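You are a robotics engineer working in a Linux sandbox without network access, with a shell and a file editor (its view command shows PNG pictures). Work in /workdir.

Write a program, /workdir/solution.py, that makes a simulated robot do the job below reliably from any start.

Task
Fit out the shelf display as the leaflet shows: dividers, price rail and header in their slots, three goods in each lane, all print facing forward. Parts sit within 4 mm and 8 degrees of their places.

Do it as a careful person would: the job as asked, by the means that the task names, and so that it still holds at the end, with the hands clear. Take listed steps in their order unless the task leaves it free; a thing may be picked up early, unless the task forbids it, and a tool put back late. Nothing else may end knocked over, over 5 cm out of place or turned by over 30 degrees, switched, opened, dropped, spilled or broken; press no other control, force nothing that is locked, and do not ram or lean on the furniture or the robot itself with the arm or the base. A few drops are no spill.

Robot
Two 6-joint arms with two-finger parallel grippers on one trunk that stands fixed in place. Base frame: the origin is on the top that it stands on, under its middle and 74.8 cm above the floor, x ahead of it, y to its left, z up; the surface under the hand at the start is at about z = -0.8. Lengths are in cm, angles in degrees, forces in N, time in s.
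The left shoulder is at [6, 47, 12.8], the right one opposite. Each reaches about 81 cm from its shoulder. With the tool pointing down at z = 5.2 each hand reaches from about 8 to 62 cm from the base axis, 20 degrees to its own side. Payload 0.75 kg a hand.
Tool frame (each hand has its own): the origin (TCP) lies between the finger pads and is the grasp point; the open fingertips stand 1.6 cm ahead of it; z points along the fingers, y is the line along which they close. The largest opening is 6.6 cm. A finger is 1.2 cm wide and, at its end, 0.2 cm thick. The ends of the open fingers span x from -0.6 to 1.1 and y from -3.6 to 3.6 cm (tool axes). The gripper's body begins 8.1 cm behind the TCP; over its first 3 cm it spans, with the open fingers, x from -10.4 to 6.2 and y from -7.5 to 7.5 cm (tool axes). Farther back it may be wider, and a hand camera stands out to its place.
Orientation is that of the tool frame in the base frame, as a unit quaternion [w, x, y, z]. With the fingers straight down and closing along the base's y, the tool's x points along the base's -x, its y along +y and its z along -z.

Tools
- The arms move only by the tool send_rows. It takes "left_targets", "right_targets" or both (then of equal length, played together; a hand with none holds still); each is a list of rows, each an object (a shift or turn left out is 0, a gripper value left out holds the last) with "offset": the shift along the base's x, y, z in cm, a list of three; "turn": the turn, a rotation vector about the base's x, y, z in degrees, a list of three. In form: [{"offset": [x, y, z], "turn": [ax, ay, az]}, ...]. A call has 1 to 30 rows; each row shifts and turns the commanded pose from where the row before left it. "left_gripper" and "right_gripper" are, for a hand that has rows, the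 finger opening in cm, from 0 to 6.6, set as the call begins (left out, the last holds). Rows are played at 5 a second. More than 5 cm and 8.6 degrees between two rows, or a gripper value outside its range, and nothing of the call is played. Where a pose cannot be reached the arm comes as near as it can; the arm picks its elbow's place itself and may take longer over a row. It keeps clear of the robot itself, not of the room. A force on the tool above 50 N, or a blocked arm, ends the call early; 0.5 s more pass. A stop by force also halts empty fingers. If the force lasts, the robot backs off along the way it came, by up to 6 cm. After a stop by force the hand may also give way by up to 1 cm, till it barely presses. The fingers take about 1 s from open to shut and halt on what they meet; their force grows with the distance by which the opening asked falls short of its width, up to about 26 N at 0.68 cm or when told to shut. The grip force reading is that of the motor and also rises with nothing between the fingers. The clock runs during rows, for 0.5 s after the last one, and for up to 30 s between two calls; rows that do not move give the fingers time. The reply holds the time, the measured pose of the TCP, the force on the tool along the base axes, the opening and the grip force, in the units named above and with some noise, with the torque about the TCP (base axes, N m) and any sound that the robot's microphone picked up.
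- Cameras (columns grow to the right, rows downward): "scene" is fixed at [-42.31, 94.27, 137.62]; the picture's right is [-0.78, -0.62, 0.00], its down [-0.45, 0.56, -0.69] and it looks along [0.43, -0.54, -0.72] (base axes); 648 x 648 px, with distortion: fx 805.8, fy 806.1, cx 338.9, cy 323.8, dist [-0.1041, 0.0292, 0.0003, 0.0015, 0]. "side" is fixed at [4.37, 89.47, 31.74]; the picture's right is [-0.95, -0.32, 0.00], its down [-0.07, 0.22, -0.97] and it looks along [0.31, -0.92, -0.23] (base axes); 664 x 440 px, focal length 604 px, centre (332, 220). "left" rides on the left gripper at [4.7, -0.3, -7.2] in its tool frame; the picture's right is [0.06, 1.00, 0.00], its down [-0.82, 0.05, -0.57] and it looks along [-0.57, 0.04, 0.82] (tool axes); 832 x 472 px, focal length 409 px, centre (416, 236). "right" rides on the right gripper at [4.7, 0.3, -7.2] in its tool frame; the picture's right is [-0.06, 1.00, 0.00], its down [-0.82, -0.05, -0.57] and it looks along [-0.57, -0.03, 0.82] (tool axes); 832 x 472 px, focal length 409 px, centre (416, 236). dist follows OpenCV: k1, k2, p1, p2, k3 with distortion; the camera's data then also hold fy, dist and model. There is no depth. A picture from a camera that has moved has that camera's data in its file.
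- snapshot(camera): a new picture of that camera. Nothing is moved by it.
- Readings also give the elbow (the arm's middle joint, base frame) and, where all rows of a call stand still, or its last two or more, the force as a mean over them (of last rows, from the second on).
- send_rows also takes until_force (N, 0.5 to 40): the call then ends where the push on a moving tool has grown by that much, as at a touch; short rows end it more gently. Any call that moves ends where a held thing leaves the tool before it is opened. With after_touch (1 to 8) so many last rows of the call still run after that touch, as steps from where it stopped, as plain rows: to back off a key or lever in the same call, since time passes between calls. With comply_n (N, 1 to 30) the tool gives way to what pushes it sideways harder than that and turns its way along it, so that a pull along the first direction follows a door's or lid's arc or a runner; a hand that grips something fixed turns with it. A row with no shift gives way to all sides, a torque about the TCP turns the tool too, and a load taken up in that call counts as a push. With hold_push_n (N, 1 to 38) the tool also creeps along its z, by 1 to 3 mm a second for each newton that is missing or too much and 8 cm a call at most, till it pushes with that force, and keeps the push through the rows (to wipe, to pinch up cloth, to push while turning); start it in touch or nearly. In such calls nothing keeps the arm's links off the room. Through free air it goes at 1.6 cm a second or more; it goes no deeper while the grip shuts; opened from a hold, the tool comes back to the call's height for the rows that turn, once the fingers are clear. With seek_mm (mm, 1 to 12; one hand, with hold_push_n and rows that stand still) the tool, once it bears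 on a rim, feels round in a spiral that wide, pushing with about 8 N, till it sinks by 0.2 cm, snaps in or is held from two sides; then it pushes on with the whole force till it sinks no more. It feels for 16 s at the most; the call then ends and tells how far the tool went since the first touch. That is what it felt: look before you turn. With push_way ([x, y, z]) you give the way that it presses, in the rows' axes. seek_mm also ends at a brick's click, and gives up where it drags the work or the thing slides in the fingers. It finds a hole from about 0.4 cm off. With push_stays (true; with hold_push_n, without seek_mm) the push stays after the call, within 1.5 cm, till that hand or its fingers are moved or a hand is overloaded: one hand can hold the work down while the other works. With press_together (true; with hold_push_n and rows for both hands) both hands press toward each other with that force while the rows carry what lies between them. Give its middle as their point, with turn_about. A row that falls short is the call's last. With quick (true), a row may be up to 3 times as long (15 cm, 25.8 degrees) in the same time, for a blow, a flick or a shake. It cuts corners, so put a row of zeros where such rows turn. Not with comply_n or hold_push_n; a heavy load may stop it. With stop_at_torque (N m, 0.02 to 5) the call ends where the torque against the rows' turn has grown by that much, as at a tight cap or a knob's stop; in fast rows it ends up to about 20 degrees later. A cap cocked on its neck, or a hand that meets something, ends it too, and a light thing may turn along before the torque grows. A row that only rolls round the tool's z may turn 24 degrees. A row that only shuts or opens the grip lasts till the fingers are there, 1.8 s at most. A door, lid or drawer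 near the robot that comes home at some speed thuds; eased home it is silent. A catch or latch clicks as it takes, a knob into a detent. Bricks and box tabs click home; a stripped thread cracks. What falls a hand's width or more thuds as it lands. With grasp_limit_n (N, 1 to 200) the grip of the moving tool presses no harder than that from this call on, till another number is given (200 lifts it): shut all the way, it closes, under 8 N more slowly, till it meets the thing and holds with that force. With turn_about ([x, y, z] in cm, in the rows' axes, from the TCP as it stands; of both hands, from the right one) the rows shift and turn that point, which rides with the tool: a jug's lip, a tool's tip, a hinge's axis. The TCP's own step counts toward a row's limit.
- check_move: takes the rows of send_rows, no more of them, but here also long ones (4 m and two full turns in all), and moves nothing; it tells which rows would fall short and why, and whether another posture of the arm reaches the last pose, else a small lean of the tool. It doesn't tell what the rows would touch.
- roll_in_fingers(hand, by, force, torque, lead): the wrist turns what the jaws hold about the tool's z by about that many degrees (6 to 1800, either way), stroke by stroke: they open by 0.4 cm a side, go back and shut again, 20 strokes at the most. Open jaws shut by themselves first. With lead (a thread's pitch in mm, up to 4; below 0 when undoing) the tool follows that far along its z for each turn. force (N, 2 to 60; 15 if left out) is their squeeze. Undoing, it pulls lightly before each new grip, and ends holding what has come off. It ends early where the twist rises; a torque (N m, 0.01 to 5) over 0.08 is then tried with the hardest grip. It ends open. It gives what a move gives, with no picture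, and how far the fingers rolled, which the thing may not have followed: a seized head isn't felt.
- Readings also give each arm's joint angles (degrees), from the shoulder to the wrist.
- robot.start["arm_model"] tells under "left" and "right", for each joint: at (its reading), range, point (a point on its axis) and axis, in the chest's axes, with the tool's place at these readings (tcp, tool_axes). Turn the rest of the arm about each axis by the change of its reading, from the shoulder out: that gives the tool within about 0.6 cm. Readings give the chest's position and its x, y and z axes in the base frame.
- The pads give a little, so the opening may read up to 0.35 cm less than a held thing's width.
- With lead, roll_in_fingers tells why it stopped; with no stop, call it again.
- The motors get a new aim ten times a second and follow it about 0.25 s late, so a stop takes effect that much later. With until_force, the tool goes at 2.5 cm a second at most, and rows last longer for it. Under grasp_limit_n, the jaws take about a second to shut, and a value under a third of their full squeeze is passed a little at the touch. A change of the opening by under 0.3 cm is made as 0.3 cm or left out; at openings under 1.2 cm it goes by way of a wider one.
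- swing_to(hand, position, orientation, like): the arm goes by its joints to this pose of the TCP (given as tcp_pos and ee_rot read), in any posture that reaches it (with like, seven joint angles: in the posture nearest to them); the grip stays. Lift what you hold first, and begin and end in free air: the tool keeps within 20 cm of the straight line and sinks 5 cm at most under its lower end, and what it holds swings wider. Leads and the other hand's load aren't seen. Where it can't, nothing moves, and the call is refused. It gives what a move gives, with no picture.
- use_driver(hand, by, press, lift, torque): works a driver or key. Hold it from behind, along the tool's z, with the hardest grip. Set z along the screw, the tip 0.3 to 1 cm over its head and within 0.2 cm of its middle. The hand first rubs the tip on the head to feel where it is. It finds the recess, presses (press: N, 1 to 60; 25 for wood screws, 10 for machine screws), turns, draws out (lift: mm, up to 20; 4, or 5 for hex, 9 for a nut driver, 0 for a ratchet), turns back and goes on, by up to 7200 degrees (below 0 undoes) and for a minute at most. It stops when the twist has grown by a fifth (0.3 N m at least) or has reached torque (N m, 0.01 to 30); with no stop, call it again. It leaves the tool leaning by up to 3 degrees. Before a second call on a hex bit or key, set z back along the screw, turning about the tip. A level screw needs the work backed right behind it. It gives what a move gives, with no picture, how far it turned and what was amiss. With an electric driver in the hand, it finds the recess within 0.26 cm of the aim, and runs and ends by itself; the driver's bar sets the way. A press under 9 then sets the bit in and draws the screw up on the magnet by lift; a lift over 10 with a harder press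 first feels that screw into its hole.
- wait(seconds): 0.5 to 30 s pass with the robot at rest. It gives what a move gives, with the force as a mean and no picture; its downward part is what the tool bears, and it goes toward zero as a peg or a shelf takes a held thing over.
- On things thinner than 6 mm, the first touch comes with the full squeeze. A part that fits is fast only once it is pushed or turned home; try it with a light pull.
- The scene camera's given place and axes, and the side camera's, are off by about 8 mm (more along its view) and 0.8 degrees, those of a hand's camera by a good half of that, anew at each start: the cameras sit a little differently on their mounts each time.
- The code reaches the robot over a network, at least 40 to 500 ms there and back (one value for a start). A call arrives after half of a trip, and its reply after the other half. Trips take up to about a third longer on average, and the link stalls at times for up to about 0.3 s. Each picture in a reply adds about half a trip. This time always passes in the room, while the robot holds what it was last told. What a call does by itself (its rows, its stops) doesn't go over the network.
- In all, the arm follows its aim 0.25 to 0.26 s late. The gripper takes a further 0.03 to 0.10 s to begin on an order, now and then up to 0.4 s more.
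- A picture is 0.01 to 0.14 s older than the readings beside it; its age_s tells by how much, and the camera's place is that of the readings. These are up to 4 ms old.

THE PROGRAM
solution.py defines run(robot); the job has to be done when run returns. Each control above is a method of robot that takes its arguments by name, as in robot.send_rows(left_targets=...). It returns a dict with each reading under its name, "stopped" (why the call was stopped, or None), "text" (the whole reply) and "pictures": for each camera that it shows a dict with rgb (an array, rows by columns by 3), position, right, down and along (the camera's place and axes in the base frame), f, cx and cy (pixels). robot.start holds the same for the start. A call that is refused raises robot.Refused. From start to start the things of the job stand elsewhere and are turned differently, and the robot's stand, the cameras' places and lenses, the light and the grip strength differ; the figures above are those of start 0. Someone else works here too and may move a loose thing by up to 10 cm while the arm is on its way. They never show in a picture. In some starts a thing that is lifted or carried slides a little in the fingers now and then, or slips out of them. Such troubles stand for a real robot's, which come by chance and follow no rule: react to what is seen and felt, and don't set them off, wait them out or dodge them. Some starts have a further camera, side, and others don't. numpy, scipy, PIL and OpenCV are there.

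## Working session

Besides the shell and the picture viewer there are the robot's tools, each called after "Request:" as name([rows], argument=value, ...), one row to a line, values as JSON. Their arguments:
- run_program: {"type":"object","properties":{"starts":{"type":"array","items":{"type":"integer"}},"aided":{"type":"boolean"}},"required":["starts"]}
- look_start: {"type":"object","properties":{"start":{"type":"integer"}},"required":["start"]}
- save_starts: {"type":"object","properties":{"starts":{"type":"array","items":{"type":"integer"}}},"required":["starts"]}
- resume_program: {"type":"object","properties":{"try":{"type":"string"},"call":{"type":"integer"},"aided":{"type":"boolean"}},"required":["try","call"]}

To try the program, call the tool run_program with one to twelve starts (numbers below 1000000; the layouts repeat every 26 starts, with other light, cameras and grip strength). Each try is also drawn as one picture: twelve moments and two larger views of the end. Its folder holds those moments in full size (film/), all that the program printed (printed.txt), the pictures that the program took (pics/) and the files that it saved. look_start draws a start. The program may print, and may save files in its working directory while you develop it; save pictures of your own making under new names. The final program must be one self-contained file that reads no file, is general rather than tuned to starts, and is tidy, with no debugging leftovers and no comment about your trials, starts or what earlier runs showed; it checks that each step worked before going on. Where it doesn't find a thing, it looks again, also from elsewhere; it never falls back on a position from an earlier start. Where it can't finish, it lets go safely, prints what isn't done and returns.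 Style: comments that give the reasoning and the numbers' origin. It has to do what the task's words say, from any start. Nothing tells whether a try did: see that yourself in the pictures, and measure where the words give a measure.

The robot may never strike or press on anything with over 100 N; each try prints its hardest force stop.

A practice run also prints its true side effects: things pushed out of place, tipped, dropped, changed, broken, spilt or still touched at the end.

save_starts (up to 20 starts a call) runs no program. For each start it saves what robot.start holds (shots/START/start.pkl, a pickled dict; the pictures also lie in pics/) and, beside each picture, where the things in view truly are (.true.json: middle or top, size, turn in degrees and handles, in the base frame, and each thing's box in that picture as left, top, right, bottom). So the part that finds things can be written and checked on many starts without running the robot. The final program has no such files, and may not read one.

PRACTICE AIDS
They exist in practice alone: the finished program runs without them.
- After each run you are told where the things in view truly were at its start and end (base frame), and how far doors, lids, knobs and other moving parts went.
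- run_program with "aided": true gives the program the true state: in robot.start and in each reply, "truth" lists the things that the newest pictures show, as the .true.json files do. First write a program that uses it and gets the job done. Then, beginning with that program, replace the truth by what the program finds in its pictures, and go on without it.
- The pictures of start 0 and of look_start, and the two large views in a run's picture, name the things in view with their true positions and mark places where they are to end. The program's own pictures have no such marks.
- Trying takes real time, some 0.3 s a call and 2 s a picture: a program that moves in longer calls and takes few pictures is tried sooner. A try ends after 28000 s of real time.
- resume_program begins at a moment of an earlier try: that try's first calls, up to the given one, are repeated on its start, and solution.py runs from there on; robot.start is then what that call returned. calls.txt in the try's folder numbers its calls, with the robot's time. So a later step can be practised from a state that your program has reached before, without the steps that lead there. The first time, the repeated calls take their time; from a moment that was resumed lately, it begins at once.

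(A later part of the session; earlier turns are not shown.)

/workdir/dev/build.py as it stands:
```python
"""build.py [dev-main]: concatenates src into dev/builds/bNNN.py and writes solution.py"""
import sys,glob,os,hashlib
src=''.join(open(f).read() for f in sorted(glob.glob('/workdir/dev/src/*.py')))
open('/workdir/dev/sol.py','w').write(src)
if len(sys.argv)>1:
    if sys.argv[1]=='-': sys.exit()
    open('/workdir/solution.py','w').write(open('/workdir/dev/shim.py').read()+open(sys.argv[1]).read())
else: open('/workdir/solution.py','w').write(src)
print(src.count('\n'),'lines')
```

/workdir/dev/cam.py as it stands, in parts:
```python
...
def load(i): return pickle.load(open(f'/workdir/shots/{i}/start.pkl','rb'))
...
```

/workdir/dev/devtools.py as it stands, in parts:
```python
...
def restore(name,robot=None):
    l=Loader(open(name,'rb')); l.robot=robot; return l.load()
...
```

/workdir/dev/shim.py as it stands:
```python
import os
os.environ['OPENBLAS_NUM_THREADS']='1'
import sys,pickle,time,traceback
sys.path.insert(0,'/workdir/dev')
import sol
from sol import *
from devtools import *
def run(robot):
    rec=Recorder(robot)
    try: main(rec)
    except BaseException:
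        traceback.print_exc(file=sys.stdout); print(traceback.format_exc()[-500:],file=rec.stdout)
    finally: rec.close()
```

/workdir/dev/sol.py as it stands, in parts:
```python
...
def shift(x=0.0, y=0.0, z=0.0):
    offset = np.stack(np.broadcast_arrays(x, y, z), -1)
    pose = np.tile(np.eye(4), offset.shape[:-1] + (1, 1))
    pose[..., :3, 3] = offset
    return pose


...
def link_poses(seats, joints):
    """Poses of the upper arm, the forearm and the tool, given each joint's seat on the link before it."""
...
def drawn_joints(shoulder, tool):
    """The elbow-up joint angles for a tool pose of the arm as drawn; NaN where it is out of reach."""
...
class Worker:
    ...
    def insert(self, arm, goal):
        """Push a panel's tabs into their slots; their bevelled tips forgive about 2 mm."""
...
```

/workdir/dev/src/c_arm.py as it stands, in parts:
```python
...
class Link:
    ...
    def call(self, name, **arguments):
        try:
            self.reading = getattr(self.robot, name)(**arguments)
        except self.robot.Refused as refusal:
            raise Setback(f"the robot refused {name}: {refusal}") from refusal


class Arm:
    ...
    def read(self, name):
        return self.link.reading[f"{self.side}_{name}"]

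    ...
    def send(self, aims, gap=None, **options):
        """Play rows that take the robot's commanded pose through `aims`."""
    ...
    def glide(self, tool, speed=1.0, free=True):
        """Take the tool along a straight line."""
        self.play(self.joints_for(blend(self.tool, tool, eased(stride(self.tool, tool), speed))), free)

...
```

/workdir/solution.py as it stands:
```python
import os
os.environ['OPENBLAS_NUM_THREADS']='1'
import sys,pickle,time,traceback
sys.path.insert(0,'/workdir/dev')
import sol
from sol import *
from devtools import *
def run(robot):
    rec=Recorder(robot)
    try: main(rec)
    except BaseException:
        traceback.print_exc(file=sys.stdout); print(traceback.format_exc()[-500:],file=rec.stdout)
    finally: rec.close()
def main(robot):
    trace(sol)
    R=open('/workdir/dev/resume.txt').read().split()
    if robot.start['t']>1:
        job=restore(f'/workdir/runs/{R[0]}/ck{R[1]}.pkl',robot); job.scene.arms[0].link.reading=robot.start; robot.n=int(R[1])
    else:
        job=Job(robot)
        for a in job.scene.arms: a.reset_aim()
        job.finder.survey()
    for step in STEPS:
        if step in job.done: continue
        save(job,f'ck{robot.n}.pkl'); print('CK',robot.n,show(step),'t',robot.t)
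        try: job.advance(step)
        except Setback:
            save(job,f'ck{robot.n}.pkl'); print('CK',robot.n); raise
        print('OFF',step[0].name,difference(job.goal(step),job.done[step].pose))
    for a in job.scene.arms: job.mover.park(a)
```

View /workdir/view/a.png

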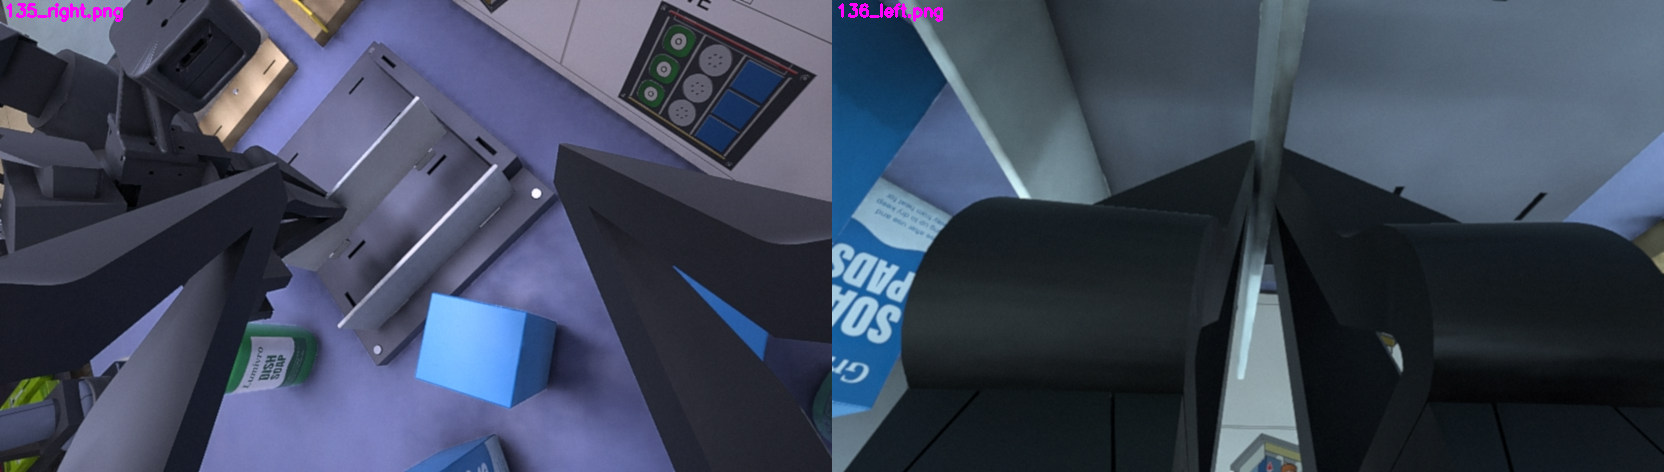

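```bash
cd /workdir/dev && cat > sv.py <<'E'
import sys,pickle,glob,re
sys.path.insert(0,'/workdir/dev')
import sol
from sol import *
from devtools import *
def moves(run):
    log=pickle.load(open(f'/workdir/runs/{run}/log.pkl','rb'))
    aim={};last={};out=[]
    def tool(r,s):
        p=shift(*r[s+'_tcp_pos']); p[:3,:3]=Rotation.from_quat(np.roll(r[s+'_ee_rot'],-1)).as_matrix(); return p
    SH={'left':np.array([6,47,12.8]),'right':np.array([6,-47,12.8])}
    for i,(n,name,a,r) in enumerate(log):
        if name=='swing_to':
            p=shift(*a['position']); p[:3,:3]=Rotation.from_quat(np.roll(a['orientation'],-1)).as_matrix(); aim[a['hand']]=p
        if name=='send_rows':
            s='left' if 'left_targets' in a else 'right'
            if s in aim:
                p=aim[s].copy(); path=[]
                for row in a[s+'_targets']:
                    p[:3,3]+=row['offset']; p[:3,:3]=Rotation.from_rotvec(row['turn'],degrees=True).as_matrix()@p[:3,:3]; path.append(p.copy())
                later=next((x[3] for x in log[i+1:i+2] if s+'_tcp_pos' in x[3] and (s+'_targets' not in x[2])),None)
                out.append(dict(n=n,s=s,aim0=drawn_joints(SH[s],aim[s]),aim=drawn_joints(SH[s],p),q0=last[s],q=drawn_joints(SH[s],tool(r,s)),rows=len(path),gap=r[s+'_finger_gap'],
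                   later=None if later is None else drawn_joints(SH[s],tool(later,s)),path=drawn_joints(SH[s],np.array(path)),F=r[s+'_force']))
                aim[s]=p
        if 'left_tcp_pos' in r:
            for s in SH: last[s]=drawn_joints(SH[s],tool(r,s))
    return out
if __name__=='__main__':
    for m in moves(sys.argv[1]):
        if m['s']==sys.argv[2] and m['n']>=int(sys.argv[3]) and m['rows']>1: print(m['n'],m['rows'],'q',m['q'][:3].round(0),'dq',(m['q']-m['q0'])[:3],'lead',(m['aim']-m['q']),'creep','' if m['later'] is None else (m['later']-m['q'])[:3])
E
python sv.py 018_start9 left 60; python - <<'E'
import sys; sys.path.insert(0,'/workdir/dev')
from sol import *; from devtools import *
for c in (64,115,140):
    j=restore(f'/workdir/runs/018_start9/ck{c}.pkl'); print(j.scene.arms[0].lag.values.T)
E
```

```text
65 8 q [10.  4. 93.] dq [ -5.05 -17.98  20.49] lead [-0.36 -1.53  0.15 -0.15 -0.08 -0.47] creep 
67 24 q [-39.   9.  91.] dq [-49.14   4.85  -2.59] lead [-0.37 -0.67 -0.83 -0.17  0.18  0.09] creep 
68 5 q [-39.  10.  95.] dq [-0.    0.94  4.35] lead [-0.16 -0.4   0.1  -0.17  0.05 -0.07] creep 
70 30 q [-67. -14. 126.] dq [-28.25 -24.21  31.49] lead [-0.52 -0.96 -0.02  0.42  0.19  0.36] creep 
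71 20 q [-84. -29. 145.] dq [-16.73 -14.27  18.42] lead [-0.44 -0.62 -0.07  0.39  0.17  0.27] creep 
72 6 q [-84. -23. 148.] dq [-0.23  5.38  3.5 ] lead [-0.15 -0.33  0.04  0.22  0.15 -0.01] creep 
75 6 q [-84. -21. 150.] dq [0.78 1.7  1.15] lead [-0.   -0.1   0.13  0.36  0.14 -0.41] creep 
76 8 q [-84. -13. 153.] dq [-0.22  8.02  3.76] lead [-0.52 -0.21  0.07 -0.01  0.11 -0.22] creep 
78 7 q [-84. -20. 151.] dq [ 0.05 -6.57 -2.41] lead [-0.31 -0.59 -1.18 -0.35  0.61  0.56] creep [0. 0. 0.]
81 9 q [-84. -33. 138.] dq [ -0.1  -12.52 -12.84] lead [-0.2  -0.49 -1.39 -0.07  0.39  0.39] creep 
82 24 q [-82.  27.  58.] dq [  1.41  59.9  -80.35] lead [ 0.06 -0.42 -1.61 -0.13 -0.01  0.75] creep 
93 11 q [-85.  25.  55.] dq [-2.88 -2.86 -2.82] lead [-0.4  -2.19 -0.8   0.27 -0.13  0.11] creep [0. 0. 0.]
97 17 q [-82.  11.  90.] dq [  3.58 -13.56  35.05] lead [ 0.26 -1.5  -0.28  0.39  0.25 -0.26] creep 
116 12 q [-97. -10. 110.] dq [-15.47 -20.62  20.57] lead [-0.37 -1.04 -0.1   0.05  0.55 -0.23] creep 
118 17 q [-54.  18.  75.] dq [ 43.53  27.89 -35.77] lead [ 0.19 -0.36 -1.25  0.03  0.77  0.15] creep 
120 30 q [-64.  -7. 112.] dq [-10.72 -24.98  37.1 ] lead [-0.29 -1.59  0.27  0.11 -0.26 -0.3 ] creep 
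121 9 q [-67. -12. 119.] dq [-2.34 -5.45  7.79] lead [-0.15 -1.41  0.21  0.1  -0.25 -0.08] creep 
122 8 q [-67.  -8. 127.] dq [0.12 4.02 7.61] lead [ 0.46 -0.44  0.07  0.22 -0.23 -0.07] creep 
125 6 q [-66.  -8. 128.] dq [-0.04  0.9   1.33] lead [-0.37 -0.33 -0.07  0.26  0.18 -0.35] creep 
126 8 q [-67.  -3. 131.] dq [-0.36  4.53  2.93] lead [-0.2  -0.69  0.1  -0.19 -0.    0.35] creep 
128 8 q [-67.  -9. 126.] dq [ 0.15 -5.82 -5.43] lead [-0.06 -1.5  -0.82  0.02  0.12  0.24] creep 
129 23 q [-72.  44.  32.] dq [ -4.85  52.99 -94.11] lead [-0.27 -0.19 -2.08 -0.03  0.69  0.43] creep 
130 11 q [-72.  43.  53.] dq [-0.03 -0.88 21.52] lead [-0.08 -1.16  0.88  0.06 -0.61 -0.6 ] creep [0. 0. 0.]
137 6 q [-72.  43.  57.] dq [-0.25 -0.43  3.76] lead [-0.36 -2.49  0.81  0.08 -0.7  -0.44] creep 
138 5 q [-71.  43.  56.] dq [ 0.65 -0.03 -1.52] lead [ 0.21 -2.3  -0.7   0.09 -0.08  0.32] creep 
139 5 q [-71.  43.  57.] dq [-0.08 -0.15  1.65] lead [-0.4  -1.9   0.2   0.06 -0.06 -0.12] creep 
140 5 q [-71.  43.  56.] dq [ 0.   -0.03 -1.04] lead [-0.3  -1.   -0.45  0.25 -0.39 -0.11] creep 
[[ 0.34  0.43  0.53  0.17  0.2   0.36]
 [ 0.01 -1.   -0.33 -0.25 -0.    0.12]]
[[ 0.28  0.46  0.67  0.2   0.13  0.38]
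 [-0.02 -1.03 -0.95  0.16  0.33  0.19]]
[[ 0.34  0.68  1.26  0.1   0.58  0.39]
 [-0.   -1.81 -0.6  -0.   -0.03 -0.07]]
```

```bash
cd /workdir/dev && cat > m_x.py <<'E'
def main(robot):
    job=restore('/workdir/runs/018_start9/ck140.pkl',robot); job.scene.arms[0].link.reading=robot.start; robot.n=140
    a=job.scene.arms[0]
    a.glide(shift(z=4)@a.tool,free=False)
    def aimq(): return drawn_joints(a.shoulder,a.aim)
    for j,steps in ((2,[.25]*10+[-.25]*14+[.25]*10),(1,[-.25]*8+[.25]*12+[-.25]*12)):
        for d in steps:
            q=aimq(); q[j]+=d; q0=a.joints
            p=link_poses(a.drawn,q)[2]
            a.send([p,p])
            print(j,d,'dq',(a.joints-q0)[:3],'lead',(aimq()-a.joints)[:3],a.read('force'))
E
python build.py m_x.py
```

```text
1798 lines
```

Request:
resume_program(try="018_start9", call=140, aided=true)

```text
start 9: the program ran to its end; ended at 454 s after 67 calls; force stops 0; side effects: sd divider is still touched; picture: runs/019_start9/film.png
truly, at the start (base frame, cm): shelf divider middle [26.4, 34.6, 3.5], turned 3.0 degrees; shelf divider middle [26.6, 30.5, 3.5], turned 3.0 degrees; shelf divider middle [26.8, 26.5, 3.5], turned 3.0 degrees; shelf divider middle [27.0, 22.4, 3.5], turned 3.0 degrees; price rail middle [39.2, 29.2, 2.4], turned -87.0 degrees; header board middle [44.1, 29.5, 10.6], turned -87.0 degrees; dish soap bottle middle [28.3, -43.7, 7.1], turned -178.0 degrees; dish soap bottle middle [47.3, -31.7, 7.1], turned -159.0 degrees; dish soap bottle middle [17.7, -6.7, 7.1], turned 32.0 degrees; scouring powder can middle [21.2, -35.9, 6.0], turned -148.0 degrees; scouring powder can middle [39.6, -36.4, 6.0], turned -163.0 degrees; scouring powder can middle [44.7, -47.8, 6.0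], turned -103.0 degrees; soap pad box middle [26.6, -23.8, 4.9], turned 74.0 degrees; soap pad box middle [34.5, -18.1, 4.9], turned 130.0 degrees; soap pad box middle [44.4, -22.4, 4.9], turned -145.0 degrees; leaflet middle [60.5, -3.8, 12.9], turned -88.0 degrees
truly, at the end (base frame, cm): shelf divider middle [26.4, 34.6, 3.5], turned 3.0 degrees; shelf divider middle [34.4, -10.2, 3.5], turned 3.0 degrees; shelf divider middle [26.8, 26.5, 3.5], turned 3.0 degrees; shelf divider middle [33.8, -3.7, 11.3], turned 3.0 degrees; price rail middle [39.2, 29.2, 2.4], turned -87.0 degrees; header board middle [44.1, 29.5, 10.6], turned -87.0 degrees; dish soap bottle middle [28.3, -43.7, 7.1], turned -178.0 degrees; dish soap bottle middle [47.3, -31.7, 7.1], turned -159.0 degrees; dish soap bottle middle [17.7, -6.7, 7.1], turned 32.0 degrees; scouring powder can middle [21.2, -35.9, 6.0], turned -148.0 degrees; scouring powder can middle [39.6, -36.4, 6.0], turned -163.0 degrees; scouring powder can middle [44.7, -47.8, 6.0], turned -103.0 degrees; soap pad box middle [26.6, -23.8, 4.9], turned 74.0 degrees; soap pad box middle [34.5, -18.1, 4.9], turned 130.0 degrees; soap pad box middle [44.4, -22.4, 4.9], turned -145.0 degrees; leaflet middle [60.5, -3.8, 12.9], turned -88.0 degrees
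```

```bash
cd /workdir/dev && cat ../runs/019_start9/out.txt | cut -c1-100
```

```text
2 0.25 dq [-0.01  0.02 -0.31] lead [ 0.06 -2.37 -0.64] [-0.1, 0.3, -2.9]
2 0.25 dq [ 0.04 -0.08 -0.16] lead [ 0.02 -2.29 -0.23] [-0.4, 2.6, -2.4]
2 0.25 dq [-0.06 -0.04  0.13] lead [ 0.08 -2.24 -0.11] [2.6, -6.6, 0.4]
2 0.25 dq [0.03 0.05 0.06] lead [ 0.05 -2.3   0.08] [1.1, -3.1, -0.4]
2 0.25 dq [ 0.02 -0.09  0.48] lead [ 0.03 -2.2  -0.15] [3.2, -8.1, 0.7]
2 0.25 dq [-0.03  0.04  0.05] lead [ 0.06 -2.24  0.05] [0.8, -2.0, -1.1]
2 0.25 dq [-0.04  0.02 -0.02] lead [ 0.09 -2.26  0.31] [2.5, -4.2, -0.2]
2 0.25 dq [ 0.05 -0.04  0.82] lead [ 0.04 -2.22 -0.25] [1.5, -2.7, -1.4]
2 0.25 dq [ 0.   -0.19  0.57] lead [ 0.04 -2.03 -0.58] [2.8, -8.7, 0.4]
2 0.25 dq [ 0.01 -0.05  0.08] lead [ 0.03 -1.98 -0.41] [1.9, -7.0, -0.2]
2 -0.25 dq [ 0.    0.17 -0.33] lead [ 0.02 -2.15 -0.32] [-0.7, 2.1, -1.9]
2 -0.25 dq [-0.    0.04 -0.07] lead [ 0.02 -2.19 -0.5 ] [-1.2, 1.5, -2.3]
2 -0.25 dq [ 0.   -0.04 -0.01] lead [ 0.02 -2.15 -0.74] [-1.5, 1.5, -3.3]
2 -0.25 dq [-0.03 -0.09 -0.58] lead [ 0.05 -2.06 -0.41] [0.6, -1.3, -0.6]
2 -0.25 dq [-0.    0.04 -0.07] lead [ 0.05 -2.1  -0.59] [1.5, -6.1, -0.4]
2 -0.25 dq [-0.02  0.1  -0.16] lead [ 0.07 -2.2  -0.68] [1.2, -2.7, -0.8]
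2 -0.25 dq [ 0.01 -0.08  0.15] lead [ 0.06 -2.12 -1.08] [0.0, -0.8, -2.7]
2 -0.25 dq [ 0.02 -0.1   0.11] lead [ 0.04 -2.02 -1.44] [1.2, -1.9, -1.7]
2 -0.25 dq [-0.02  0.04 -0.75] lead [ 0.06 -2.07 -0.94] [-0.6, 3.0, -2.3]
2 -0.25 dq [ 0.02 -0.02 -0.09] lead [ 0.04 -2.04 -1.1 ] [1.5, -3.6, -0.6]
2 -0.25 dq [ 0.01  0.08 -0.65] lead [ 0.03 -2.13 -0.7 ] [-1.0, 1.9, -1.6]
2 -0.25 dq [ 0.02 -0.11 -0.08] lead [ 0.02 -2.02 -0.88] [-0.4, 1.7, -1.9]
2 -0.25 dq [-0.01  0.11 -0.49] lead [ 0.03 -2.13 -0.63] [-0.5, 2.2, -2.1]
2 -0.25 dq [ 0.02 -0.03 -0.  ] lead [ 0.01 -2.09 -0.88] [-0.2, 0.4, -2.3]
2 0.25 dq [-0.02 -0.05  0.04] lead [ 0.04 -2.04 -0.67] [1.3, -1.6, 0.6]
2 0.25 dq [-0.01 -0.04  0.09] lead [ 0.05 -2.   -0.51] [1.4, -4.8, 0.5]
2 0.25 dq [-0.02  0.04  0.05] lead [ 0.07 -2.04 -0.31] [0.6, -0.5, -1.2]
2 0.25 dq [-0.02  0.1   0.13] lead [ 0.09 -2.14 -0.19] [1.1, -2.2, -0.2]
2 0.25 dq [-0.01 -0.04  0.07] lead [ 0.09 -2.1  -0.01] [1.9, -5.4, 0.3]
2 0.25 dq [0.06 0.09 0.46] lead [ 0.04 -2.19 -0.22] [3.5, -7.9, 0.4]
2 0.25 dq [-0.03 -0.18  0.4 ] lead [ 0.06 -2.01 -0.37] [1.0, -3.3, -0.1]
2 0.25 dq [ 0.03  0.05 -0.08] lead [ 0.03 -2.06 -0.04] [2.2, -6.5, 0.5]
2 0.25 dq [-0.03 -0.    0.52] lead [ 0.06 -2.05 -0.31] [1.5, -3.9, -1.0]
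2 0.25 dq [-0.03  0.02  0.42] lead [ 0.09 -2.07 -0.47] [2.0, -6.0, 0.5]
1 -0.25 dq [ 0.03 -0.05  0.05] lead [ 0.06 -2.28 -0.52] [-1.0, 0.7, -3.0]
1 -0.25 dq [ 0.   -0.11 -0.01] lead [ 0.06 -2.42 -0.51] [0.9, -4.1, -1.7]
1 -0.25 dq [-0.   -0.08 -0.15] lead [ 0.06 -2.58 -0.36] [-0.3, 1.7, -2.3]
1 -0.25 dq [ 0.02 -0.21 -0.29] lead [ 0.04 -2.62 -0.07] [1.2, -4.6, -0.7]
1 -0.25 dq [-0.02  0.04 -0.08] lead [ 0.06 -2.91  0.01] [-0.8, 0.1, -3.9]
1 -0.25 dq [ 0.04 -0.34  0.09] lead [ 0.02 -2.82 -0.08] [0.5, -2.2, -2.1]
1 -0.25 dq [-0.05 -0.27  0.04] lead [ 0.07 -2.8  -0.12] [0.9, -1.8, -1.8]
1 -0.25 dq [-0.01 -0.17 -0.1 ] lead [ 0.08 -2.88 -0.02] [0.3, -1.0, -2.4]
1 0.25 dq [ 0.02 -0.12 -0.17] lead [ 0.06 -2.51  0.15] [1.7, -5.0, -0.2]
1 0.25 dq [ 0.02 -0.13  0.24] lead [ 0.04 -2.13 -0.09] [2.7, -6.8, 0.5]
1 0.25 dq [ 0.01 -0.02  0.34] lead [ 0.03 -1.86 -0.43] [1.4, -4.4, -0.1]
1 0.25 dq [-0.01 -0.03  0.37] lead [ 0.05 -1.58 -0.81] [2.5, -7.0, 1.1]
1 0.25 dq [-0.    0.16 -0.28] lead [ 0.05 -1.5  -0.53] [-0.3, 0.1, -1.1]
1 0.25 dq [-0.01 -0.11  0.17] lead [ 0.06 -1.14 -0.69] [-1.8, 3.5, -1.2]
1 0.25 dq [ 0.01  0.1  -0.2 ] lead [ 0.05 -0.99 -0.49] [-0.4, 0.5, 0.3]
1 0.25 dq [ 0.02 -0.03  0.17] lead [ 0.03 -0.71 -0.67] [0.1, 0.7, -0.1]
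1 0.25 dq [-0.01  0.14 -0.1 ] lead [ 0.04 -0.6  -0.57] [-0.1, 2.1, -0.3]
1 0.25 dq [-0.03  0.32  0.45] lead [ 0.07 -0.67 -1.02] [-1.9, 7.2, -2.6]
1 0.25 dq [ 0.02  0.3  -0.32] lead [ 0.05 -0.73 -0.7 ] [-1.1, 2.5, -0.4]
1 0.25 dq [0.01 0.21 0.12] lead [ 0.04 -0.69 -0.81] [-3.0, 6.1, -1.6]
1 -0.25 dq [-0.01  0.13 -0.45] lead [ 0.04 -1.07 -0.36] [-3.0, 7.2, -1.6]
1 -0.25 dq [-0.01  0.02 -0.07] lead [ 0.06 -1.34 -0.29] [-2.1, 2.5, -1.1]
1 -0.25 dq [-0.01  0.02 -0.01] lead [ 0.07 -1.6  -0.28] [-1.6, 3.4, -1.6]
1 -0.25 dq [-0.01  0.01 -0.09] lead [ 0.08 -1.86 -0.19] [2.1, -6.6, 1.9]
1 -0.25 dq [ 0.03 -0.11  0.2 ] lead [ 0.05 -2.   -0.39] [0.8, -1.4, -0.5]
1 -0.25 dq [-0.01 -0.03 -0.13] lead [ 0.06 -2.22 -0.26] [1.9, -8.5, 0.9]
1 -0.25 dq [-0.01  0.04 -0.09] lead [ 0.07 -2.51 -0.17] [1.3, -3.7, -1.3]
1 -0.25 dq [ 0.04 -0.37 -0.02] lead [ 0.03 -2.39 -0.15] [1.1, -3.6, -1.3]
1 -0.25 dq [-0.02 -0.39  0.15] lead [ 0.05 -2.25 -0.3 ] [2.2, -7.1, 0.4]
1 -0.25 dq [ 0.02 -0.2  -0.09] lead [ 0.02 -2.29 -0.21] [2.6, -7.1, -0.1]
1 -0.25 dq [-0.04 -0.25  0.15] lead [ 0.07 -2.29 -0.36] [2.9, -7.1, -0.6]
1 -0.25 dq [-0.02  0.06 -0.33] lead [ 0.09 -2.6  -0.03] [0.3, -0.8, -2.4]
calls 207 t 453.9 real 50 cpu 1
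```

```bash
cd /workdir/dev && python - <<'E'
import pickle,sys,numpy as np
sys.path.insert(0,'.')
from sol import *; from devtools import *
log=pickle.load(open('/workdir/runs/019_start9/log.pkl','rb'))
for n,name,a,r in log[:60]:
    p=shift(*r['left_tcp_pos']); p[:3,:3]=Rotation.from_quat(np.roll(r['left_ee_rot'],-1)).as_matrix()
    print(n,r['left_tcp_pos'],r['left_ee_rot'],r['left_joint angles'],drawn_joints(np.array([6,47,12.8]),p))
E
```

```text
141 [31.32, -5.18, 12.35] [0.2, -0.01, 0.98, -0.022] [71.2, 41.5, 0.0, 49.7, -21.4, 79.6, 74.6] [-71.21  41.38  49.89  21.39  79.42 -74.62]
142 [31.31, -5.17, 12.49] [0.2, -0.008, 0.98, -0.021] [71.2, 41.4, 0.0, 49.5, -21.4, 79.8, 74.2] [-71.22  41.41  49.58  21.39  79.75 -74.28]
143 [31.3, -5.09, 12.63] [0.199, -0.009, 0.98, -0.02] [71.2, 41.3, 0.0, 49.4, -21.4, 80.1, 74.2] [-71.18  41.33  49.42  21.3   80.12 -74.24]
144 [31.32, -5.18, 12.64] [0.201, -0.008, 0.979, -0.022] [71.2, 41.4, 0.0, 49.4, -21.4, 79.8, 74.2] [-71.24  41.28  49.55  21.48  79.75 -74.29]
145 [31.27, -5.11, 12.52] [0.199, -0.008, 0.98, -0.02] [71.2, 41.3, 0.0, 49.6, -21.3, 79.9, 74.2] [-71.22  41.34  49.61  21.31  79.92 -74.23]
146 [31.28, -5.07, 12.36] [0.199, -0.008, 0.98, -0.02] [71.2, 41.3, 0.0, 49.9, -21.3, 79.8, 74.2] [-71.19  41.24  50.09  21.33  79.56 -74.35]
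147 [31.26, -4.94, 12.29] [0.199, -0.007, 0.98, -0.016] [71.2, 41.3, 0.0, 50.0, -21.4, 80.0, 74.2] [-71.22  41.28  50.14  21.46  79.89 -74.23]
148 [31.23, -4.91, 12.28] [0.199, -0.008, 0.98, -0.015] [71.2, 41.3, 0.0, 50.0, -21.4, 80.1, 74.2] [-71.26  41.3   50.13  21.5   80.03 -74.36]
149 [31.16, -4.73, 11.84] [0.196, -0.006, 0.98, -0.011] [71.2, 41.3, 0.0, 50.9, -21.3, 79.8, 74.2] [-71.2   41.26  50.94  21.33  79.77 -74.25]
150 [31.13, -4.67, 11.72] [0.196, -0.005, 0.981, -0.011] [71.2, 41.2, 0.0, 51.3, -21.3, 79.6, 74.2] [-71.2   41.07  51.52  21.33  79.4  -74.27]
151 [31.1, -4.65, 11.71] [0.195, -0.005, 0.981, -0.011] [71.2, 41.2, 0.0, 51.3, -21.2, 79.6, 74.2] [-71.19  41.02  51.6   21.22  79.4  -74.25]
152 [31.05, -4.51, 11.69] [0.193, -0.005, 0.981, -0.006] [71.2, 41.2, 0.0, 51.3, -21.2, 80.1, 74.1] [-71.18  41.19  51.26  21.15  80.15 -74.06]
153 [31.09, -4.6, 11.71] [0.194, -0.005, 0.981, -0.008] [71.2, 41.2, 0.0, 51.3, -21.2, 79.9, 74.1] [-71.18  41.23  51.19  21.19  79.94 -74.1 ]
154 [31.09, -4.62, 11.75] [0.194, -0.006, 0.981, -0.009] [71.2, 41.1, 0.0, 51.3, -21.2, 79.9, 74.1] [-71.18  41.19  51.18  21.16  79.9  -74.21]
155 [31.14, -4.77, 12.17] [0.196, -0.006, 0.98, -0.013] [71.2, 41.1, 0.0, 50.5, -21.2, 80.1, 74.1] [-71.21  41.1   50.6   21.24  80.02 -74.1 ]
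156 [31.18, -4.9, 12.19] [0.197, -0.006, 0.98, -0.016] [71.2, 41.2, 0.0, 50.5, -21.2, 79.8, 74.1] [-71.21  41.14  50.53  21.25  79.7  -74.16]
157 [31.17, -4.86, 12.18] [0.197, -0.006, 0.98, -0.014] [71.2, 41.1, 0.0, 50.5, -21.2, 79.9, 74.1] [-71.23  41.24  50.37  21.31  79.99 -74.12]
158 [31.17, -4.87, 12.18] [0.197, -0.006, 0.98, -0.015] [71.2, 41.1, 0.0, 50.5, -21.2, 79.9, 74.1] [-71.22  41.16  50.52  21.28  79.81 -74.16]
159 [31.21, -4.96, 12.23] [0.198, -0.005, 0.98, -0.018] [71.2, 41.1, 0.0, 50.5, -21.3, 79.6, 74.1] [-71.21  41.06  50.63  21.29  79.41 -74.1 ]
160 [31.24, -5.04, 12.6] [0.199, -0.008, 0.98, -0.02] [71.2, 41.1, 0.0, 49.8, -21.3, 79.9, 74.1] [-71.22  41.11  49.88  21.31  79.89 -74.25]
161 [31.33, -5.2, 12.71] [0.201, -0.006, 0.979, -0.024] [71.2, 41.1, 0.0, 49.7, -21.4, 79.6, 74.1] [-71.21  41.08  49.79  21.4   79.45 -74.07]
162 [31.35, -5.21, 12.97] [0.201, -0.008, 0.979, -0.024] [71.2, 41.1, 0.0, 49.2, -21.4, 79.9, 74.1] [-71.2   41.16  49.15  21.38  80.01 -74.08]
163 [31.39, -5.25, 13.13] [0.202, -0.008, 0.979, -0.026] [71.2, 41.1, 0.0, 49.0, -21.4, 80.1, 74.1] [-71.18  41.06  49.07  21.41  79.93 -74.05]
164 [31.39, -5.31, 13.29] [0.202, -0.01, 0.979, -0.027] [71.2, 41.1, 0.0, 48.7, -21.4, 80.2, 74.1] [-71.19  41.17  48.57  21.37  80.23 -74.16]
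165 [31.48, -5.38, 13.36] [0.204, -0.009, 0.978, -0.029] [71.2, 41.1, 0.0, 48.6, -21.5, 80.0, 74.1] [-71.18  41.13  48.57  21.53  79.95 -74.09]
166 [31.49, -5.48, 13.41] [0.205, -0.01, 0.978, -0.032] [71.2, 41.1, 0.0, 48.6, -21.5, 79.6, 74.2] [-71.2   41.08  48.61  21.56  79.63 -74.29]
167 [31.48, -5.47, 13.4] [0.205, -0.01, 0.978, -0.032] [71.2, 41.1, 0.0, 48.6, -21.5, 79.7, 74.2] [-71.21  41.04  48.7   21.56  79.59 -74.32]
168 [31.43, -5.41, 13.32] [0.204, -0.01, 0.978, -0.03] [71.2, 41.1, 0.0, 48.7, -21.4, 79.8, 74.2] [-71.23  41.08  48.75  21.53  79.76 -74.32]
169 [31.38, -5.37, 13.13] [0.203, -0.01, 0.979, -0.028] [71.2, 41.1, 0.0, 49.0, -21.4, 79.7, 74.2] [-71.25  41.18  48.88  21.48  79.81 -74.37]
170 [31.37, -5.36, 13.13] [0.203, -0.01, 0.979, -0.028] [71.2, 41.1, 0.0, 49.0, -21.4, 79.7, 74.2] [-71.25  41.14  48.95  21.48  79.78 -74.39]
171 [31.32, -5.27, 12.75] [0.2, -0.008, 0.979, -0.025] [71.2, 41.1, 0.0, 49.7, -21.3, 79.4, 74.2] [-71.2   41.23  49.41  21.26  79.62 -74.21]
172 [31.27, -5.18, 12.71] [0.2, -0.008, 0.98, -0.024] [71.2, 41.1, 0.0, 49.7, -21.2, 79.6, 74.2] [-71.22  41.05  49.81  21.29  79.55 -74.29]
173 [31.31, -5.1, 12.71] [0.2, -0.009, 0.979, -0.022] [71.2, 41.1, 0.0, 49.7, -21.4, 79.8, 74.2] [-71.19  41.1   49.73  21.37  79.8  -74.33]
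174 [31.24, -5.04, 12.42] [0.199, -0.007, 0.98, -0.02] [71.2, 41.1, 0.0, 50.3, -21.3, 79.6, 74.2] [-71.22  41.09  50.25  21.33  79.54 -74.26]
175 [31.21, -4.98, 12.18] [0.199, -0.006, 0.98, -0.018] [71.2, 41.1, 0.0, 50.6, -21.3, 79.3, 74.2] [-71.25  41.11  50.66  21.42  79.34 -74.31]
176 [31.2, -4.83, 12.18] [0.198, -0.007, 0.98, -0.015] [71.2, 41.1, 0.0, 50.6, -21.3, 79.8, 74.2] [-71.22  41.07  50.71  21.41  79.7  -74.32]
177 [31.19, -4.79, 12.29] [0.198, -0.008, 0.98, -0.015] [71.2, 41.0, 0.0, 50.6, -21.3, 79.9, 74.2] [-71.22  40.96  50.7   21.41  79.84 -74.39]
178 [31.18, -4.76, 12.45] [0.198, -0.009, 0.98, -0.015] [71.2, 40.9, 0.0, 50.5, -21.3, 80.2, 74.2] [-71.22  40.87  50.55  21.4   80.08 -74.42]
179 [31.21, -4.85, 12.82] [0.199, -0.009, 0.98, -0.019] [71.2, 40.6, 0.0, 50.3, -21.4, 80.1, 74.2] [-71.2   40.66  50.26  21.35  80.08 -74.3 ]
180 [31.2, -4.75, 12.82] [0.199, -0.009, 0.98, -0.016] [71.2, 40.6, 0.0, 50.3, -21.4, 80.3, 74.2] [-71.22  40.7   50.18  21.44  80.44 -74.25]
181 [31.2, -4.75, 13.1] [0.199, -0.009, 0.98, -0.019] [71.2, 40.4, 0.0, 50.3, -21.4, 80.4, 74.2] [-71.18  40.36  50.27  21.32  80.34 -74.17]
182 [31.16, -4.8, 13.35] [0.2, -0.009, 0.98, -0.022] [71.2, 40.1, 0.0, 50.3, -21.2, 80.3, 74.2] [-71.23  40.09  50.31  21.33  80.22 -74.21]
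183 [31.18, -4.82, 13.58] [0.201, -0.01, 0.979, -0.024] [71.2, 39.9, 0.0, 50.3, -21.3, 80.2, 74.2] [-71.24  39.92  50.21  21.39  80.23 -74.29]
184 [31.22, -4.93, 13.81] [0.202, -0.01, 0.979, -0.028] [71.2, 39.7, 0.0, 50.3, -21.3, 79.9, 74.2] [-71.22  39.8   50.04  21.35  80.04 -74.25]
185 [31.22, -4.97, 13.81] [0.202, -0.009, 0.979, -0.03] [71.2, 39.7, 0.0, 50.3, -21.3, 79.7, 74.2] [-71.2   39.67  50.28  21.28  79.69 -74.19]
186 [31.26, -4.93, 13.66] [0.203, -0.008, 0.979, -0.029] [71.2, 39.7, 0.0, 50.6, -21.5, 79.5, 74.2] [-71.2   39.65  50.62  21.43  79.44 -74.19]
187 [31.28, -4.93, 13.51] [0.204, -0.007, 0.979, -0.029] [71.2, 39.7, 0.0, 50.8, -21.5, 79.2, 74.2] [-71.21  39.62  51.    21.56  79.07 -74.23]
188 [31.19, -4.86, 13.45] [0.201, -0.008, 0.979, -0.026] [71.2, 39.7, 0.0, 50.9, -21.3, 79.5, 74.2] [-71.21  39.79  50.72  21.33  79.62 -74.2 ]
189 [31.17, -4.75, 13.46] [0.201, -0.008, 0.979, -0.024] [71.2, 39.7, 0.0, 50.8, -21.3, 79.8, 74.2] [-71.22  39.68  50.88  21.4   79.78 -74.2 ]
190 [31.19, -4.78, 13.47] [0.201, -0.008, 0.979, -0.024] [71.2, 39.7, 0.0, 50.8, -21.3, 79.7, 74.2] [-71.21  39.78  50.68  21.39  79.87 -74.15]
191 [31.24, -4.84, 13.43] [0.202, -0.008, 0.979, -0.026] [71.2, 39.7, 0.0, 51.0, -21.4, 79.4, 74.2] [-71.19  39.75  50.86  21.44  79.49 -74.24]
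192 [31.21, -4.85, 13.33] [0.201, -0.008, 0.979, -0.025] [71.2, 39.8, 0.0, 51.0, -21.4, 79.4, 74.2] [-71.2   39.89  50.76  21.37  79.59 -74.23]
193 [31.17, -4.69, 12.76] [0.2, -0.007, 0.98, -0.018] [71.2, 40.3, 0.0, 51.0, -21.4, 79.8, 74.2] [-71.23  40.21  51.21  21.51  79.66 -74.29]
194 [31.22, -4.78, 12.64] [0.2, -0.007, 0.98, -0.018] [71.2, 40.4, 0.0, 51.0, -21.4, 79.6, 74.2] [-71.21  40.52  50.89  21.5   79.66 -74.27]
195 [31.18, -4.72, 12.35] [0.198, -0.007, 0.98, -0.015] [71.2, 40.8, 0.0, 51.0, -21.4, 79.7, 74.2] [-71.2   40.73  51.    21.4   79.74 -74.29]
196 [31.19, -4.72, 12.46] [0.198, -0.008, 0.98, -0.014] [71.2, 40.9, 0.0, 50.4, -21.4, 80.3, 74.2] [-71.21  40.86  50.55  21.42  80.17 -74.27]
197 [31.18, -4.77, 12.48] [0.198, -0.008, 0.98, -0.015] [71.2, 40.9, 0.0, 50.4, -21.3, 80.1, 74.2] [-71.22  40.88  50.48  21.39  80.12 -74.28]
198 [31.17, -4.74, 12.47] [0.198, -0.008, 0.98, -0.014] [71.2, 40.9, 0.0, 50.4, -21.3, 80.2, 74.2] [-71.23  40.89  50.47  21.42  80.23 -74.28]
199 [31.2, -4.87, 12.53] [0.199, -0.007, 0.98, -0.017] [71.2, 40.9, 0.0, 50.3, -21.3, 79.9, 74.2] [-71.24  40.9   50.38  21.42  79.93 -74.21]
200 [31.18, -4.78, 12.51] [0.198, -0.008, 0.98, -0.016] [71.2, 40.9, 0.0, 50.3, -21.3, 80.2, 74.2] [-71.21  40.79  50.58  21.35  79.99 -74.29]
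```

```bash
cd /workdir/dev && python - <<'E'
import pickle,sys,numpy as np
log=pickle.load(open('/workdir/runs/018_start9/log.pkl','rb'))
for n,name,a,r in log[88:140]:
    print(n,name[:4],[k for k in a][0][:4],r.get('t'),r.get('left_tcp_pos'),r.get('left_joint angles',[0]*7)[1::2],r.get('left_force'),'|',r.get('right_tcp_pos'),r.get('right_joint angles',[0]*7)[1::2],r.get('right_force'))
print(log[130][3]['text'])
print(log[134][3]['text'])
E
```

```text
89 send righ 269.6 [22.58, -9.06, 23.68] [27.4, 57.9, 68.0] [-1.1, 6.6, -2.3] | [31.34, -14.32, 23.14] [11.6, 74.6, 95.1] [1.0, 2.0, 1.7]
90 send righ 271.3 [22.58, -9.06, 23.68] [27.4, 57.9, 68.0] [-1.0, 6.5, -2.2] | [31.28, -14.31, 22.97] [11.6, 74.9, 94.9] [1.6, 0.1, 1.1]
91 send righ 272.6 [22.58, -9.07, 23.64] [27.4, 57.9, 68.0] [0.0, 7.1, -2.8] | [31.25, -14.26, 22.94] [11.6, 74.9, 95.0] [-0.2, -1.3, 1.3]
92 send left 273.7 [22.56, -9.13, 23.82] [27.4, 57.6, 68.1] [-0.2, 7.1, -2.6] | [31.25, -14.25, 22.89] [11.7, 74.9, 95.0] [-0.1, -0.7, 1.0]
93 send left 276.6 [19.97, -7.53, 27.57] [24.5, 54.8, 75.2] [0.6, 0.3, -2.4] | [31.24, -14.25, 22.88] [11.7, 74.9, 95.0] [0.0, -0.9, 0.7]
94 send righ 280.4 [19.97, -7.53, 27.57] [24.5, 54.8, 75.2] [0.7, 0.9, -2.9] | [38.46, -10.78, 21.61] [29.9, 49.0, 103.8] [-3.9, -4.2, 0.5]
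95 send righ 283.6 [19.97, -7.53, 27.58] [24.5, 54.8, 75.2] [0.4, 0.3, -2.2] | [38.4, -10.32, 8.91] [30.5, 72.5, 78.9] [0.5, 0.9, 0.7]
96 send left 285.1 [19.97, -7.48, 27.9] [24.2, 54.8, 75.0] [0.6, -0.5, -0.8] | [38.4, -10.31, 8.91] [30.5, 72.5, 78.9] [0.4, 0.4, 1.2]
97 send left 289.3 [26.5, 2.47, 22.69] [10.6, 89.9, 65.1] [0.4, -3.7, 1.0] | [38.39, -10.31, 8.91] [30.5, 72.5, 78.9] [0.2, 0.8, 1.6]
98 snap came None None [0, 0, 0] None | None [0, 0, 0] None
99 snap came None None [0, 0, 0] None | None [0, 0, 0] None
100 send righ 291.8 [26.5, 2.47, 22.7] [10.6, 89.9, 65.1] [0.4, -3.4, 0.7] | [38.53, -10.64, 7.35] [30.8, 75.2, 75.7] [0.1, 0.3, 1.0]
101 send righ 293.5 [26.5, 2.47, 22.7] [10.6, 89.9, 65.1] [0.4, -4.0, 1.0] | [39.08, -10.52, 7.37] [31.9, 73.1, 76.8] [-3.5, -3.8, 1.2]
102 send righ 295.2 [26.5, 2.47, 22.7] [10.6, 89.9, 65.1] [0.2, -4.4, 1.2] | [39.16, -10.44, 7.48] [31.9, 72.9, 76.8] [-1.8, -2.0, 0.5]
103 send righ 297.8 [26.5, 2.47, 22.7] [10.6, 89.9, 65.1] [0.3, -3.6, 0.9] | [39.17, -10.55, 6.41] [32.5, 74.1, 75.2] [0.4, 1.0, 1.2]
104 send righ 300.1 [26.5, 2.47, 22.7] [10.6, 89.9, 65.1] [0.3, -3.0, 1.1] | [39.2, -10.47, 5.84] [32.9, 74.5, 74.3] [-0.5, -1.7, 13.3]
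105 snap came None None [0, 0, 0] None | None [0, 0, 0] None
106 snap came None None [0, 0, 0] None | None [0, 0, 0] None
107 send righ 302.4 [26.5, 2.47, 22.7] [10.6, 89.9, 65.1] [0.7, -3.6, 0.9] | [39.21, -10.47, 5.84] [32.9, 74.5, 74.3] [-0.3, -1.2, 0.5]
108 send righ 303.5 [26.5, 2.47, 22.7] [10.6, 89.9, 65.1] [1.3, -4.9, 0.1] | [39.19, -10.5, 5.84] [32.9, 74.5, 74.4] [-0.5, 0.1, -0.3]
109 send righ 306.4 [26.5, 2.47, 22.7] [10.6, 89.9, 65.1] [1.1, -4.2, 0.1] | [39.17, -10.56, 9.82] [31.0, 69.9, 81.2] [0.2, 1.4, -2.5]
110 send righ 309.0 [26.5, 2.47, 22.7] [10.6, 89.9, 65.1] [0.0, -3.2, 0.5] | [39.35, -10.53, 17.98] [29.9, 56.1, 95.9] [-4.8, -4.0, -1.3]
111 send righ 311.4 [26.5, 2.47, 22.7] [10.6, 89.9, 65.1] [0.7, -3.8, 0.3] | [39.34, -10.55, 17.97] [29.9, 56.1, 95.9] [0.7, 0.5, 0.8]
112 send righ 315.3 [26.5, 2.47, 22.7] [10.6, 89.9, 65.1] [0.5, -3.3, 0.0] | [33.93, -16.38, 20.12] [23.3, 66.6, 108.7] [4.2, 3.1, 0.0]
113 snap came None None [0, 0, 0] None | None [0, 0, 0] None
114 send righ 321.5 [26.5, 2.47, 22.7] [10.6, 89.9, 65.1] [0.3, -3.9, 0.0] | [17.28, -14.08, 21.47] [-5.5, 104.1, 80.7] [0.3, 3.6, 1.2]
115 snap came None None [0, 0, 0] None | None [0, 0, 0] None
116 send left 325.8 [16.53, 21.36, 24.68] [-9.9, 110.3, 100.4] [0.6, -3.5, 0.8] | [17.28, -14.08, 21.47] [-5.5, 104.1, 80.7] [0.0, 4.7, 0.9]
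117 snap came None None [0, 0, 0] None | None [0, 0, 0] None
118 send left 330.1 [34.26, 20.47, 20.75] [17.9, 74.6, 107.4] [-3.7, 3.5, -2.5] | [17.28, -14.08, 21.47] [-5.5, 104.1, 80.7] [0.2, 4.3, 0.8]
119 snap came None None [0, 0, 0] None | None [0, 0, 0] None
120 send left 337.4 [26.76, 20.81, 17.21] [-7.0, 111.7, 72.7] [2.4, -3.7, 0.8] | [17.28, -14.08, 21.47] [-5.5, 104.1, 80.7] [0.3, 2.8, 1.1]
121 send left 339.9 [24.82, 21.21, 16.2] [-12.5, 119.5, 65.2] [0.7, -3.6, 0.1] | [17.28, -14.08, 21.47] [-5.5, 104.1, 80.7] [0.1, 5.8, 1.3]
122 send left 342.2 [24.6, 21.12, 10.49] [-8.5, 127.1, 53.8] [0.0, -0.3, 2.0] | [17.28, -14.08, 21.47] [-5.5, 104.1, 80.7] [0.2, 3.7, 0.4]
123 snap came None None [0, 0, 0] None | None [0, 0, 0] None
124 send left 343.9 [24.66, 21.19, 10.48] [-8.5, 127.1, 53.8] [0.2, -0.1, 1.2] | [17.28, -14.08, 21.47] [-5.5, 104.1, 80.7] [-0.3, 4.5, 0.3]
125 send left 345.8 [24.6, 21.14, 9.44] [-7.6, 128.4, 51.5] [-0.7, -0.4, 1.0] | [17.28, -14.08, 21.47] [-5.5, 104.1, 80.7] [-0.2, 3.7, 0.3]
126 send left 348.1 [24.47, 20.97, 5.96] [-3.1, 131.4, 45.1] [0.0, -1.0, 0.7] | [17.28, -14.08, 21.47] [-5.5, 104.1, 80.7] [-0.2, 3.7, 1.4]
127 send left 349.2 [24.45, 20.96, 5.93] [-3.1, 131.5, 44.9] [-0.2, -0.5, 3.7] | [17.28, -14.08, 21.47] [-5.5, 104.1, 80.7] [0.1, 4.5, 1.1]
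128 send left 351.5 [24.71, 21.02, 11.22] [-8.8, 125.9, 55.4] [-0.5, 0.9, -2.4] | [17.28, -14.08, 21.47] [-5.5, 104.1, 80.7] [0.7, 2.9, 1.5]
129 send left 356.9 [30.97, -4.49, 19.03] [44.1, 32.0, 95.8] [-2.0, 6.5, -3.0] | [17.28, -14.08, 21.47] [-5.5, 104.1, 80.7] [-0.3, 3.9, 1.2]
130 send left 359.7 [31.07, -5.01, 8.69] [43.3, 53.4, 76.4] [0.0, -1.5, 1.5] | [17.28, -14.08, 21.47] [-5.5, 104.1, 80.7] [1.0, 5.1, 1.4]
131 send righ 361.9 [31.07, -5.01, 8.69] [43.3, 53.4, 76.4] [1.6, -1.0, 1.8] | [17.19, -13.96, 24.39] [-6.1, 99.0, 85.4] [-0.7, 0.4, -2.3]
132 send righ 368.5 [31.07, -5.01, 8.69] [43.3, 53.4, 76.4] [0.3, -1.3, 0.8] | [36.78, -24.38, 27.78] [-14.3, 111.4, 64.2] [3.2, 1.1, 1.1]
133 send righ 369.8 [31.07, -5.01, 8.69] [43.3, 53.4, 76.4] [1.5, -1.0, 1.2] | [37.09, -24.56, 28.08] [-14.5, 111.7, 63.7] [3.3, 0.5, 1.7]
134 send righ 371.9 [31.07, -5.01, 8.68] [43.3, 53.4, 76.4] [-0.7, -0.9, 2.1] | [39.03, -18.15, 23.33] [-5.2, 111.6, 50.4] [0.3, -1.2, 0.3]
135 snap came None None [0, 0, 0] None | None [0, 0, 0] None
136 snap came None None [0, 0, 0] None | None [0, 0, 0] None
137 send left 374.3 [30.72, -4.82, 7.14] [42.9, 57.1, 73.2] [2.5, -6.8, 1.0] | [39.03, -18.15, 23.33] [-5.2, 111.6, 50.4] [-0.9, -1.6, 0.3]
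138 send left 376.0 [31.46, -5.23, 8.02] [42.8, 55.7, 72.8] [-0.8, -1.7, -1.4] | [39.03, -18.15, 23.33] [-5.2, 111.6, 50.4] [-0.1, 0.0, 1.3]
139 send left 377.7 [31.18, -4.49, 7.23] [42.6, 57.3, 73.3] [2.4, -4.9, -0.1] | [39.03, -18.15, 23.33] [-5.2, 111.6, 50.4] [0.0, -0.9, -0.2]
140 send left 379.4 [31.28, -5.06, 7.84] [42.6, 56.3, 72.8] [-2.4, 6.8, -1.5] | [39.03, -18.15, 23.33] [-5.2, 111.6, 50.4] [-1.6, -0.2, 0.3]
t: 361.9
left_tcp_pos: [31.07, -5.01, 8.69]
left_ee_rot: [0.198, -0.002, 0.98, -0.004]
left_force: [1.6, -1.0, 1.8]
left_mean force: [0.53, -1.17, 1.14]
left_moment: [0.07, 0.08, -0.02]
left_finger_gap: 0.2
left_grasp_force: 26.2
left_joint angles: [71.5, 43.3, 0.0, 53.4, -22.0, 76.4, 75.7]
left_elbow: [13.89, 23.37, 30.59]
right_tcp_pos: [17.19, -13.96, 24.39]
right_ee_rot: [0.252, 0.145, 0.956, 0.047]
right_force: [-0.7, 0.4, -2.3]
right_mean force: [-0.49, 0.45, -2.13]
right_moment: [0.07, -0.04, -0.04]
right_finger_gap: 6.61
right_grasp_force: 0.0
right_joint angles: [87.7, -6.1, 0.0, 99.0, -29.6, 85.4, 106.9]
right_elbow: [6.1, -44.29, 43.31]
right joints allow a turn about the tool's z of: [60.0, -280.0]
chest position: [-0.0, 0.01, 12.81]
chest axes: [[1.0, 0.0, 0.0], [0.0, 1.0, 0.0], [0.0, 0.0, 1.0]]
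taken
```

```bash
cd /workdir/dev && cat > m_x.py <<'E'
def main(robot):
    job=restore('/workdir/runs/018_start9/ck140.pkl',robot); job.scene.arms[0].link.reading=robot.start; robot.n=140
    a=job.scene.arms[0]
    a.glide(shift(z=4)@a.tool,free=False)
    def aimq(): return drawn_joints(a.shoulder,a.aim)
    def q(): return np.delete(a.read('joint angles'),2)*[-1,1,1,-1,1,-1]
    def P(s): print(s,a.link.reading['t'],a.read('tcp_pos'),'lead',aimq()-q(),a.read('force'))
    P('start')
    for k in range(3): a.link.call('wait',seconds=.5); P('wait')
    for k in range(8): a.send([a.aim]); P('zero')
    for k in range(2): a.link.call('wait',seconds=.5); P('wait')
    for k in range(4): a.send([a.aim]*5); P('zero5')
    for j,steps in ((2,[.25]*8+[-.25]*10),):
        for d in steps:
            x=aimq(); x[j]+=d
            p=link_poses(a.drawn,x)[2]
            a.send([p]); P(d); a.link.call('wait',seconds=.5); P('   wait')
E
python build.py m_x.py
```

```text
1798 lines
```

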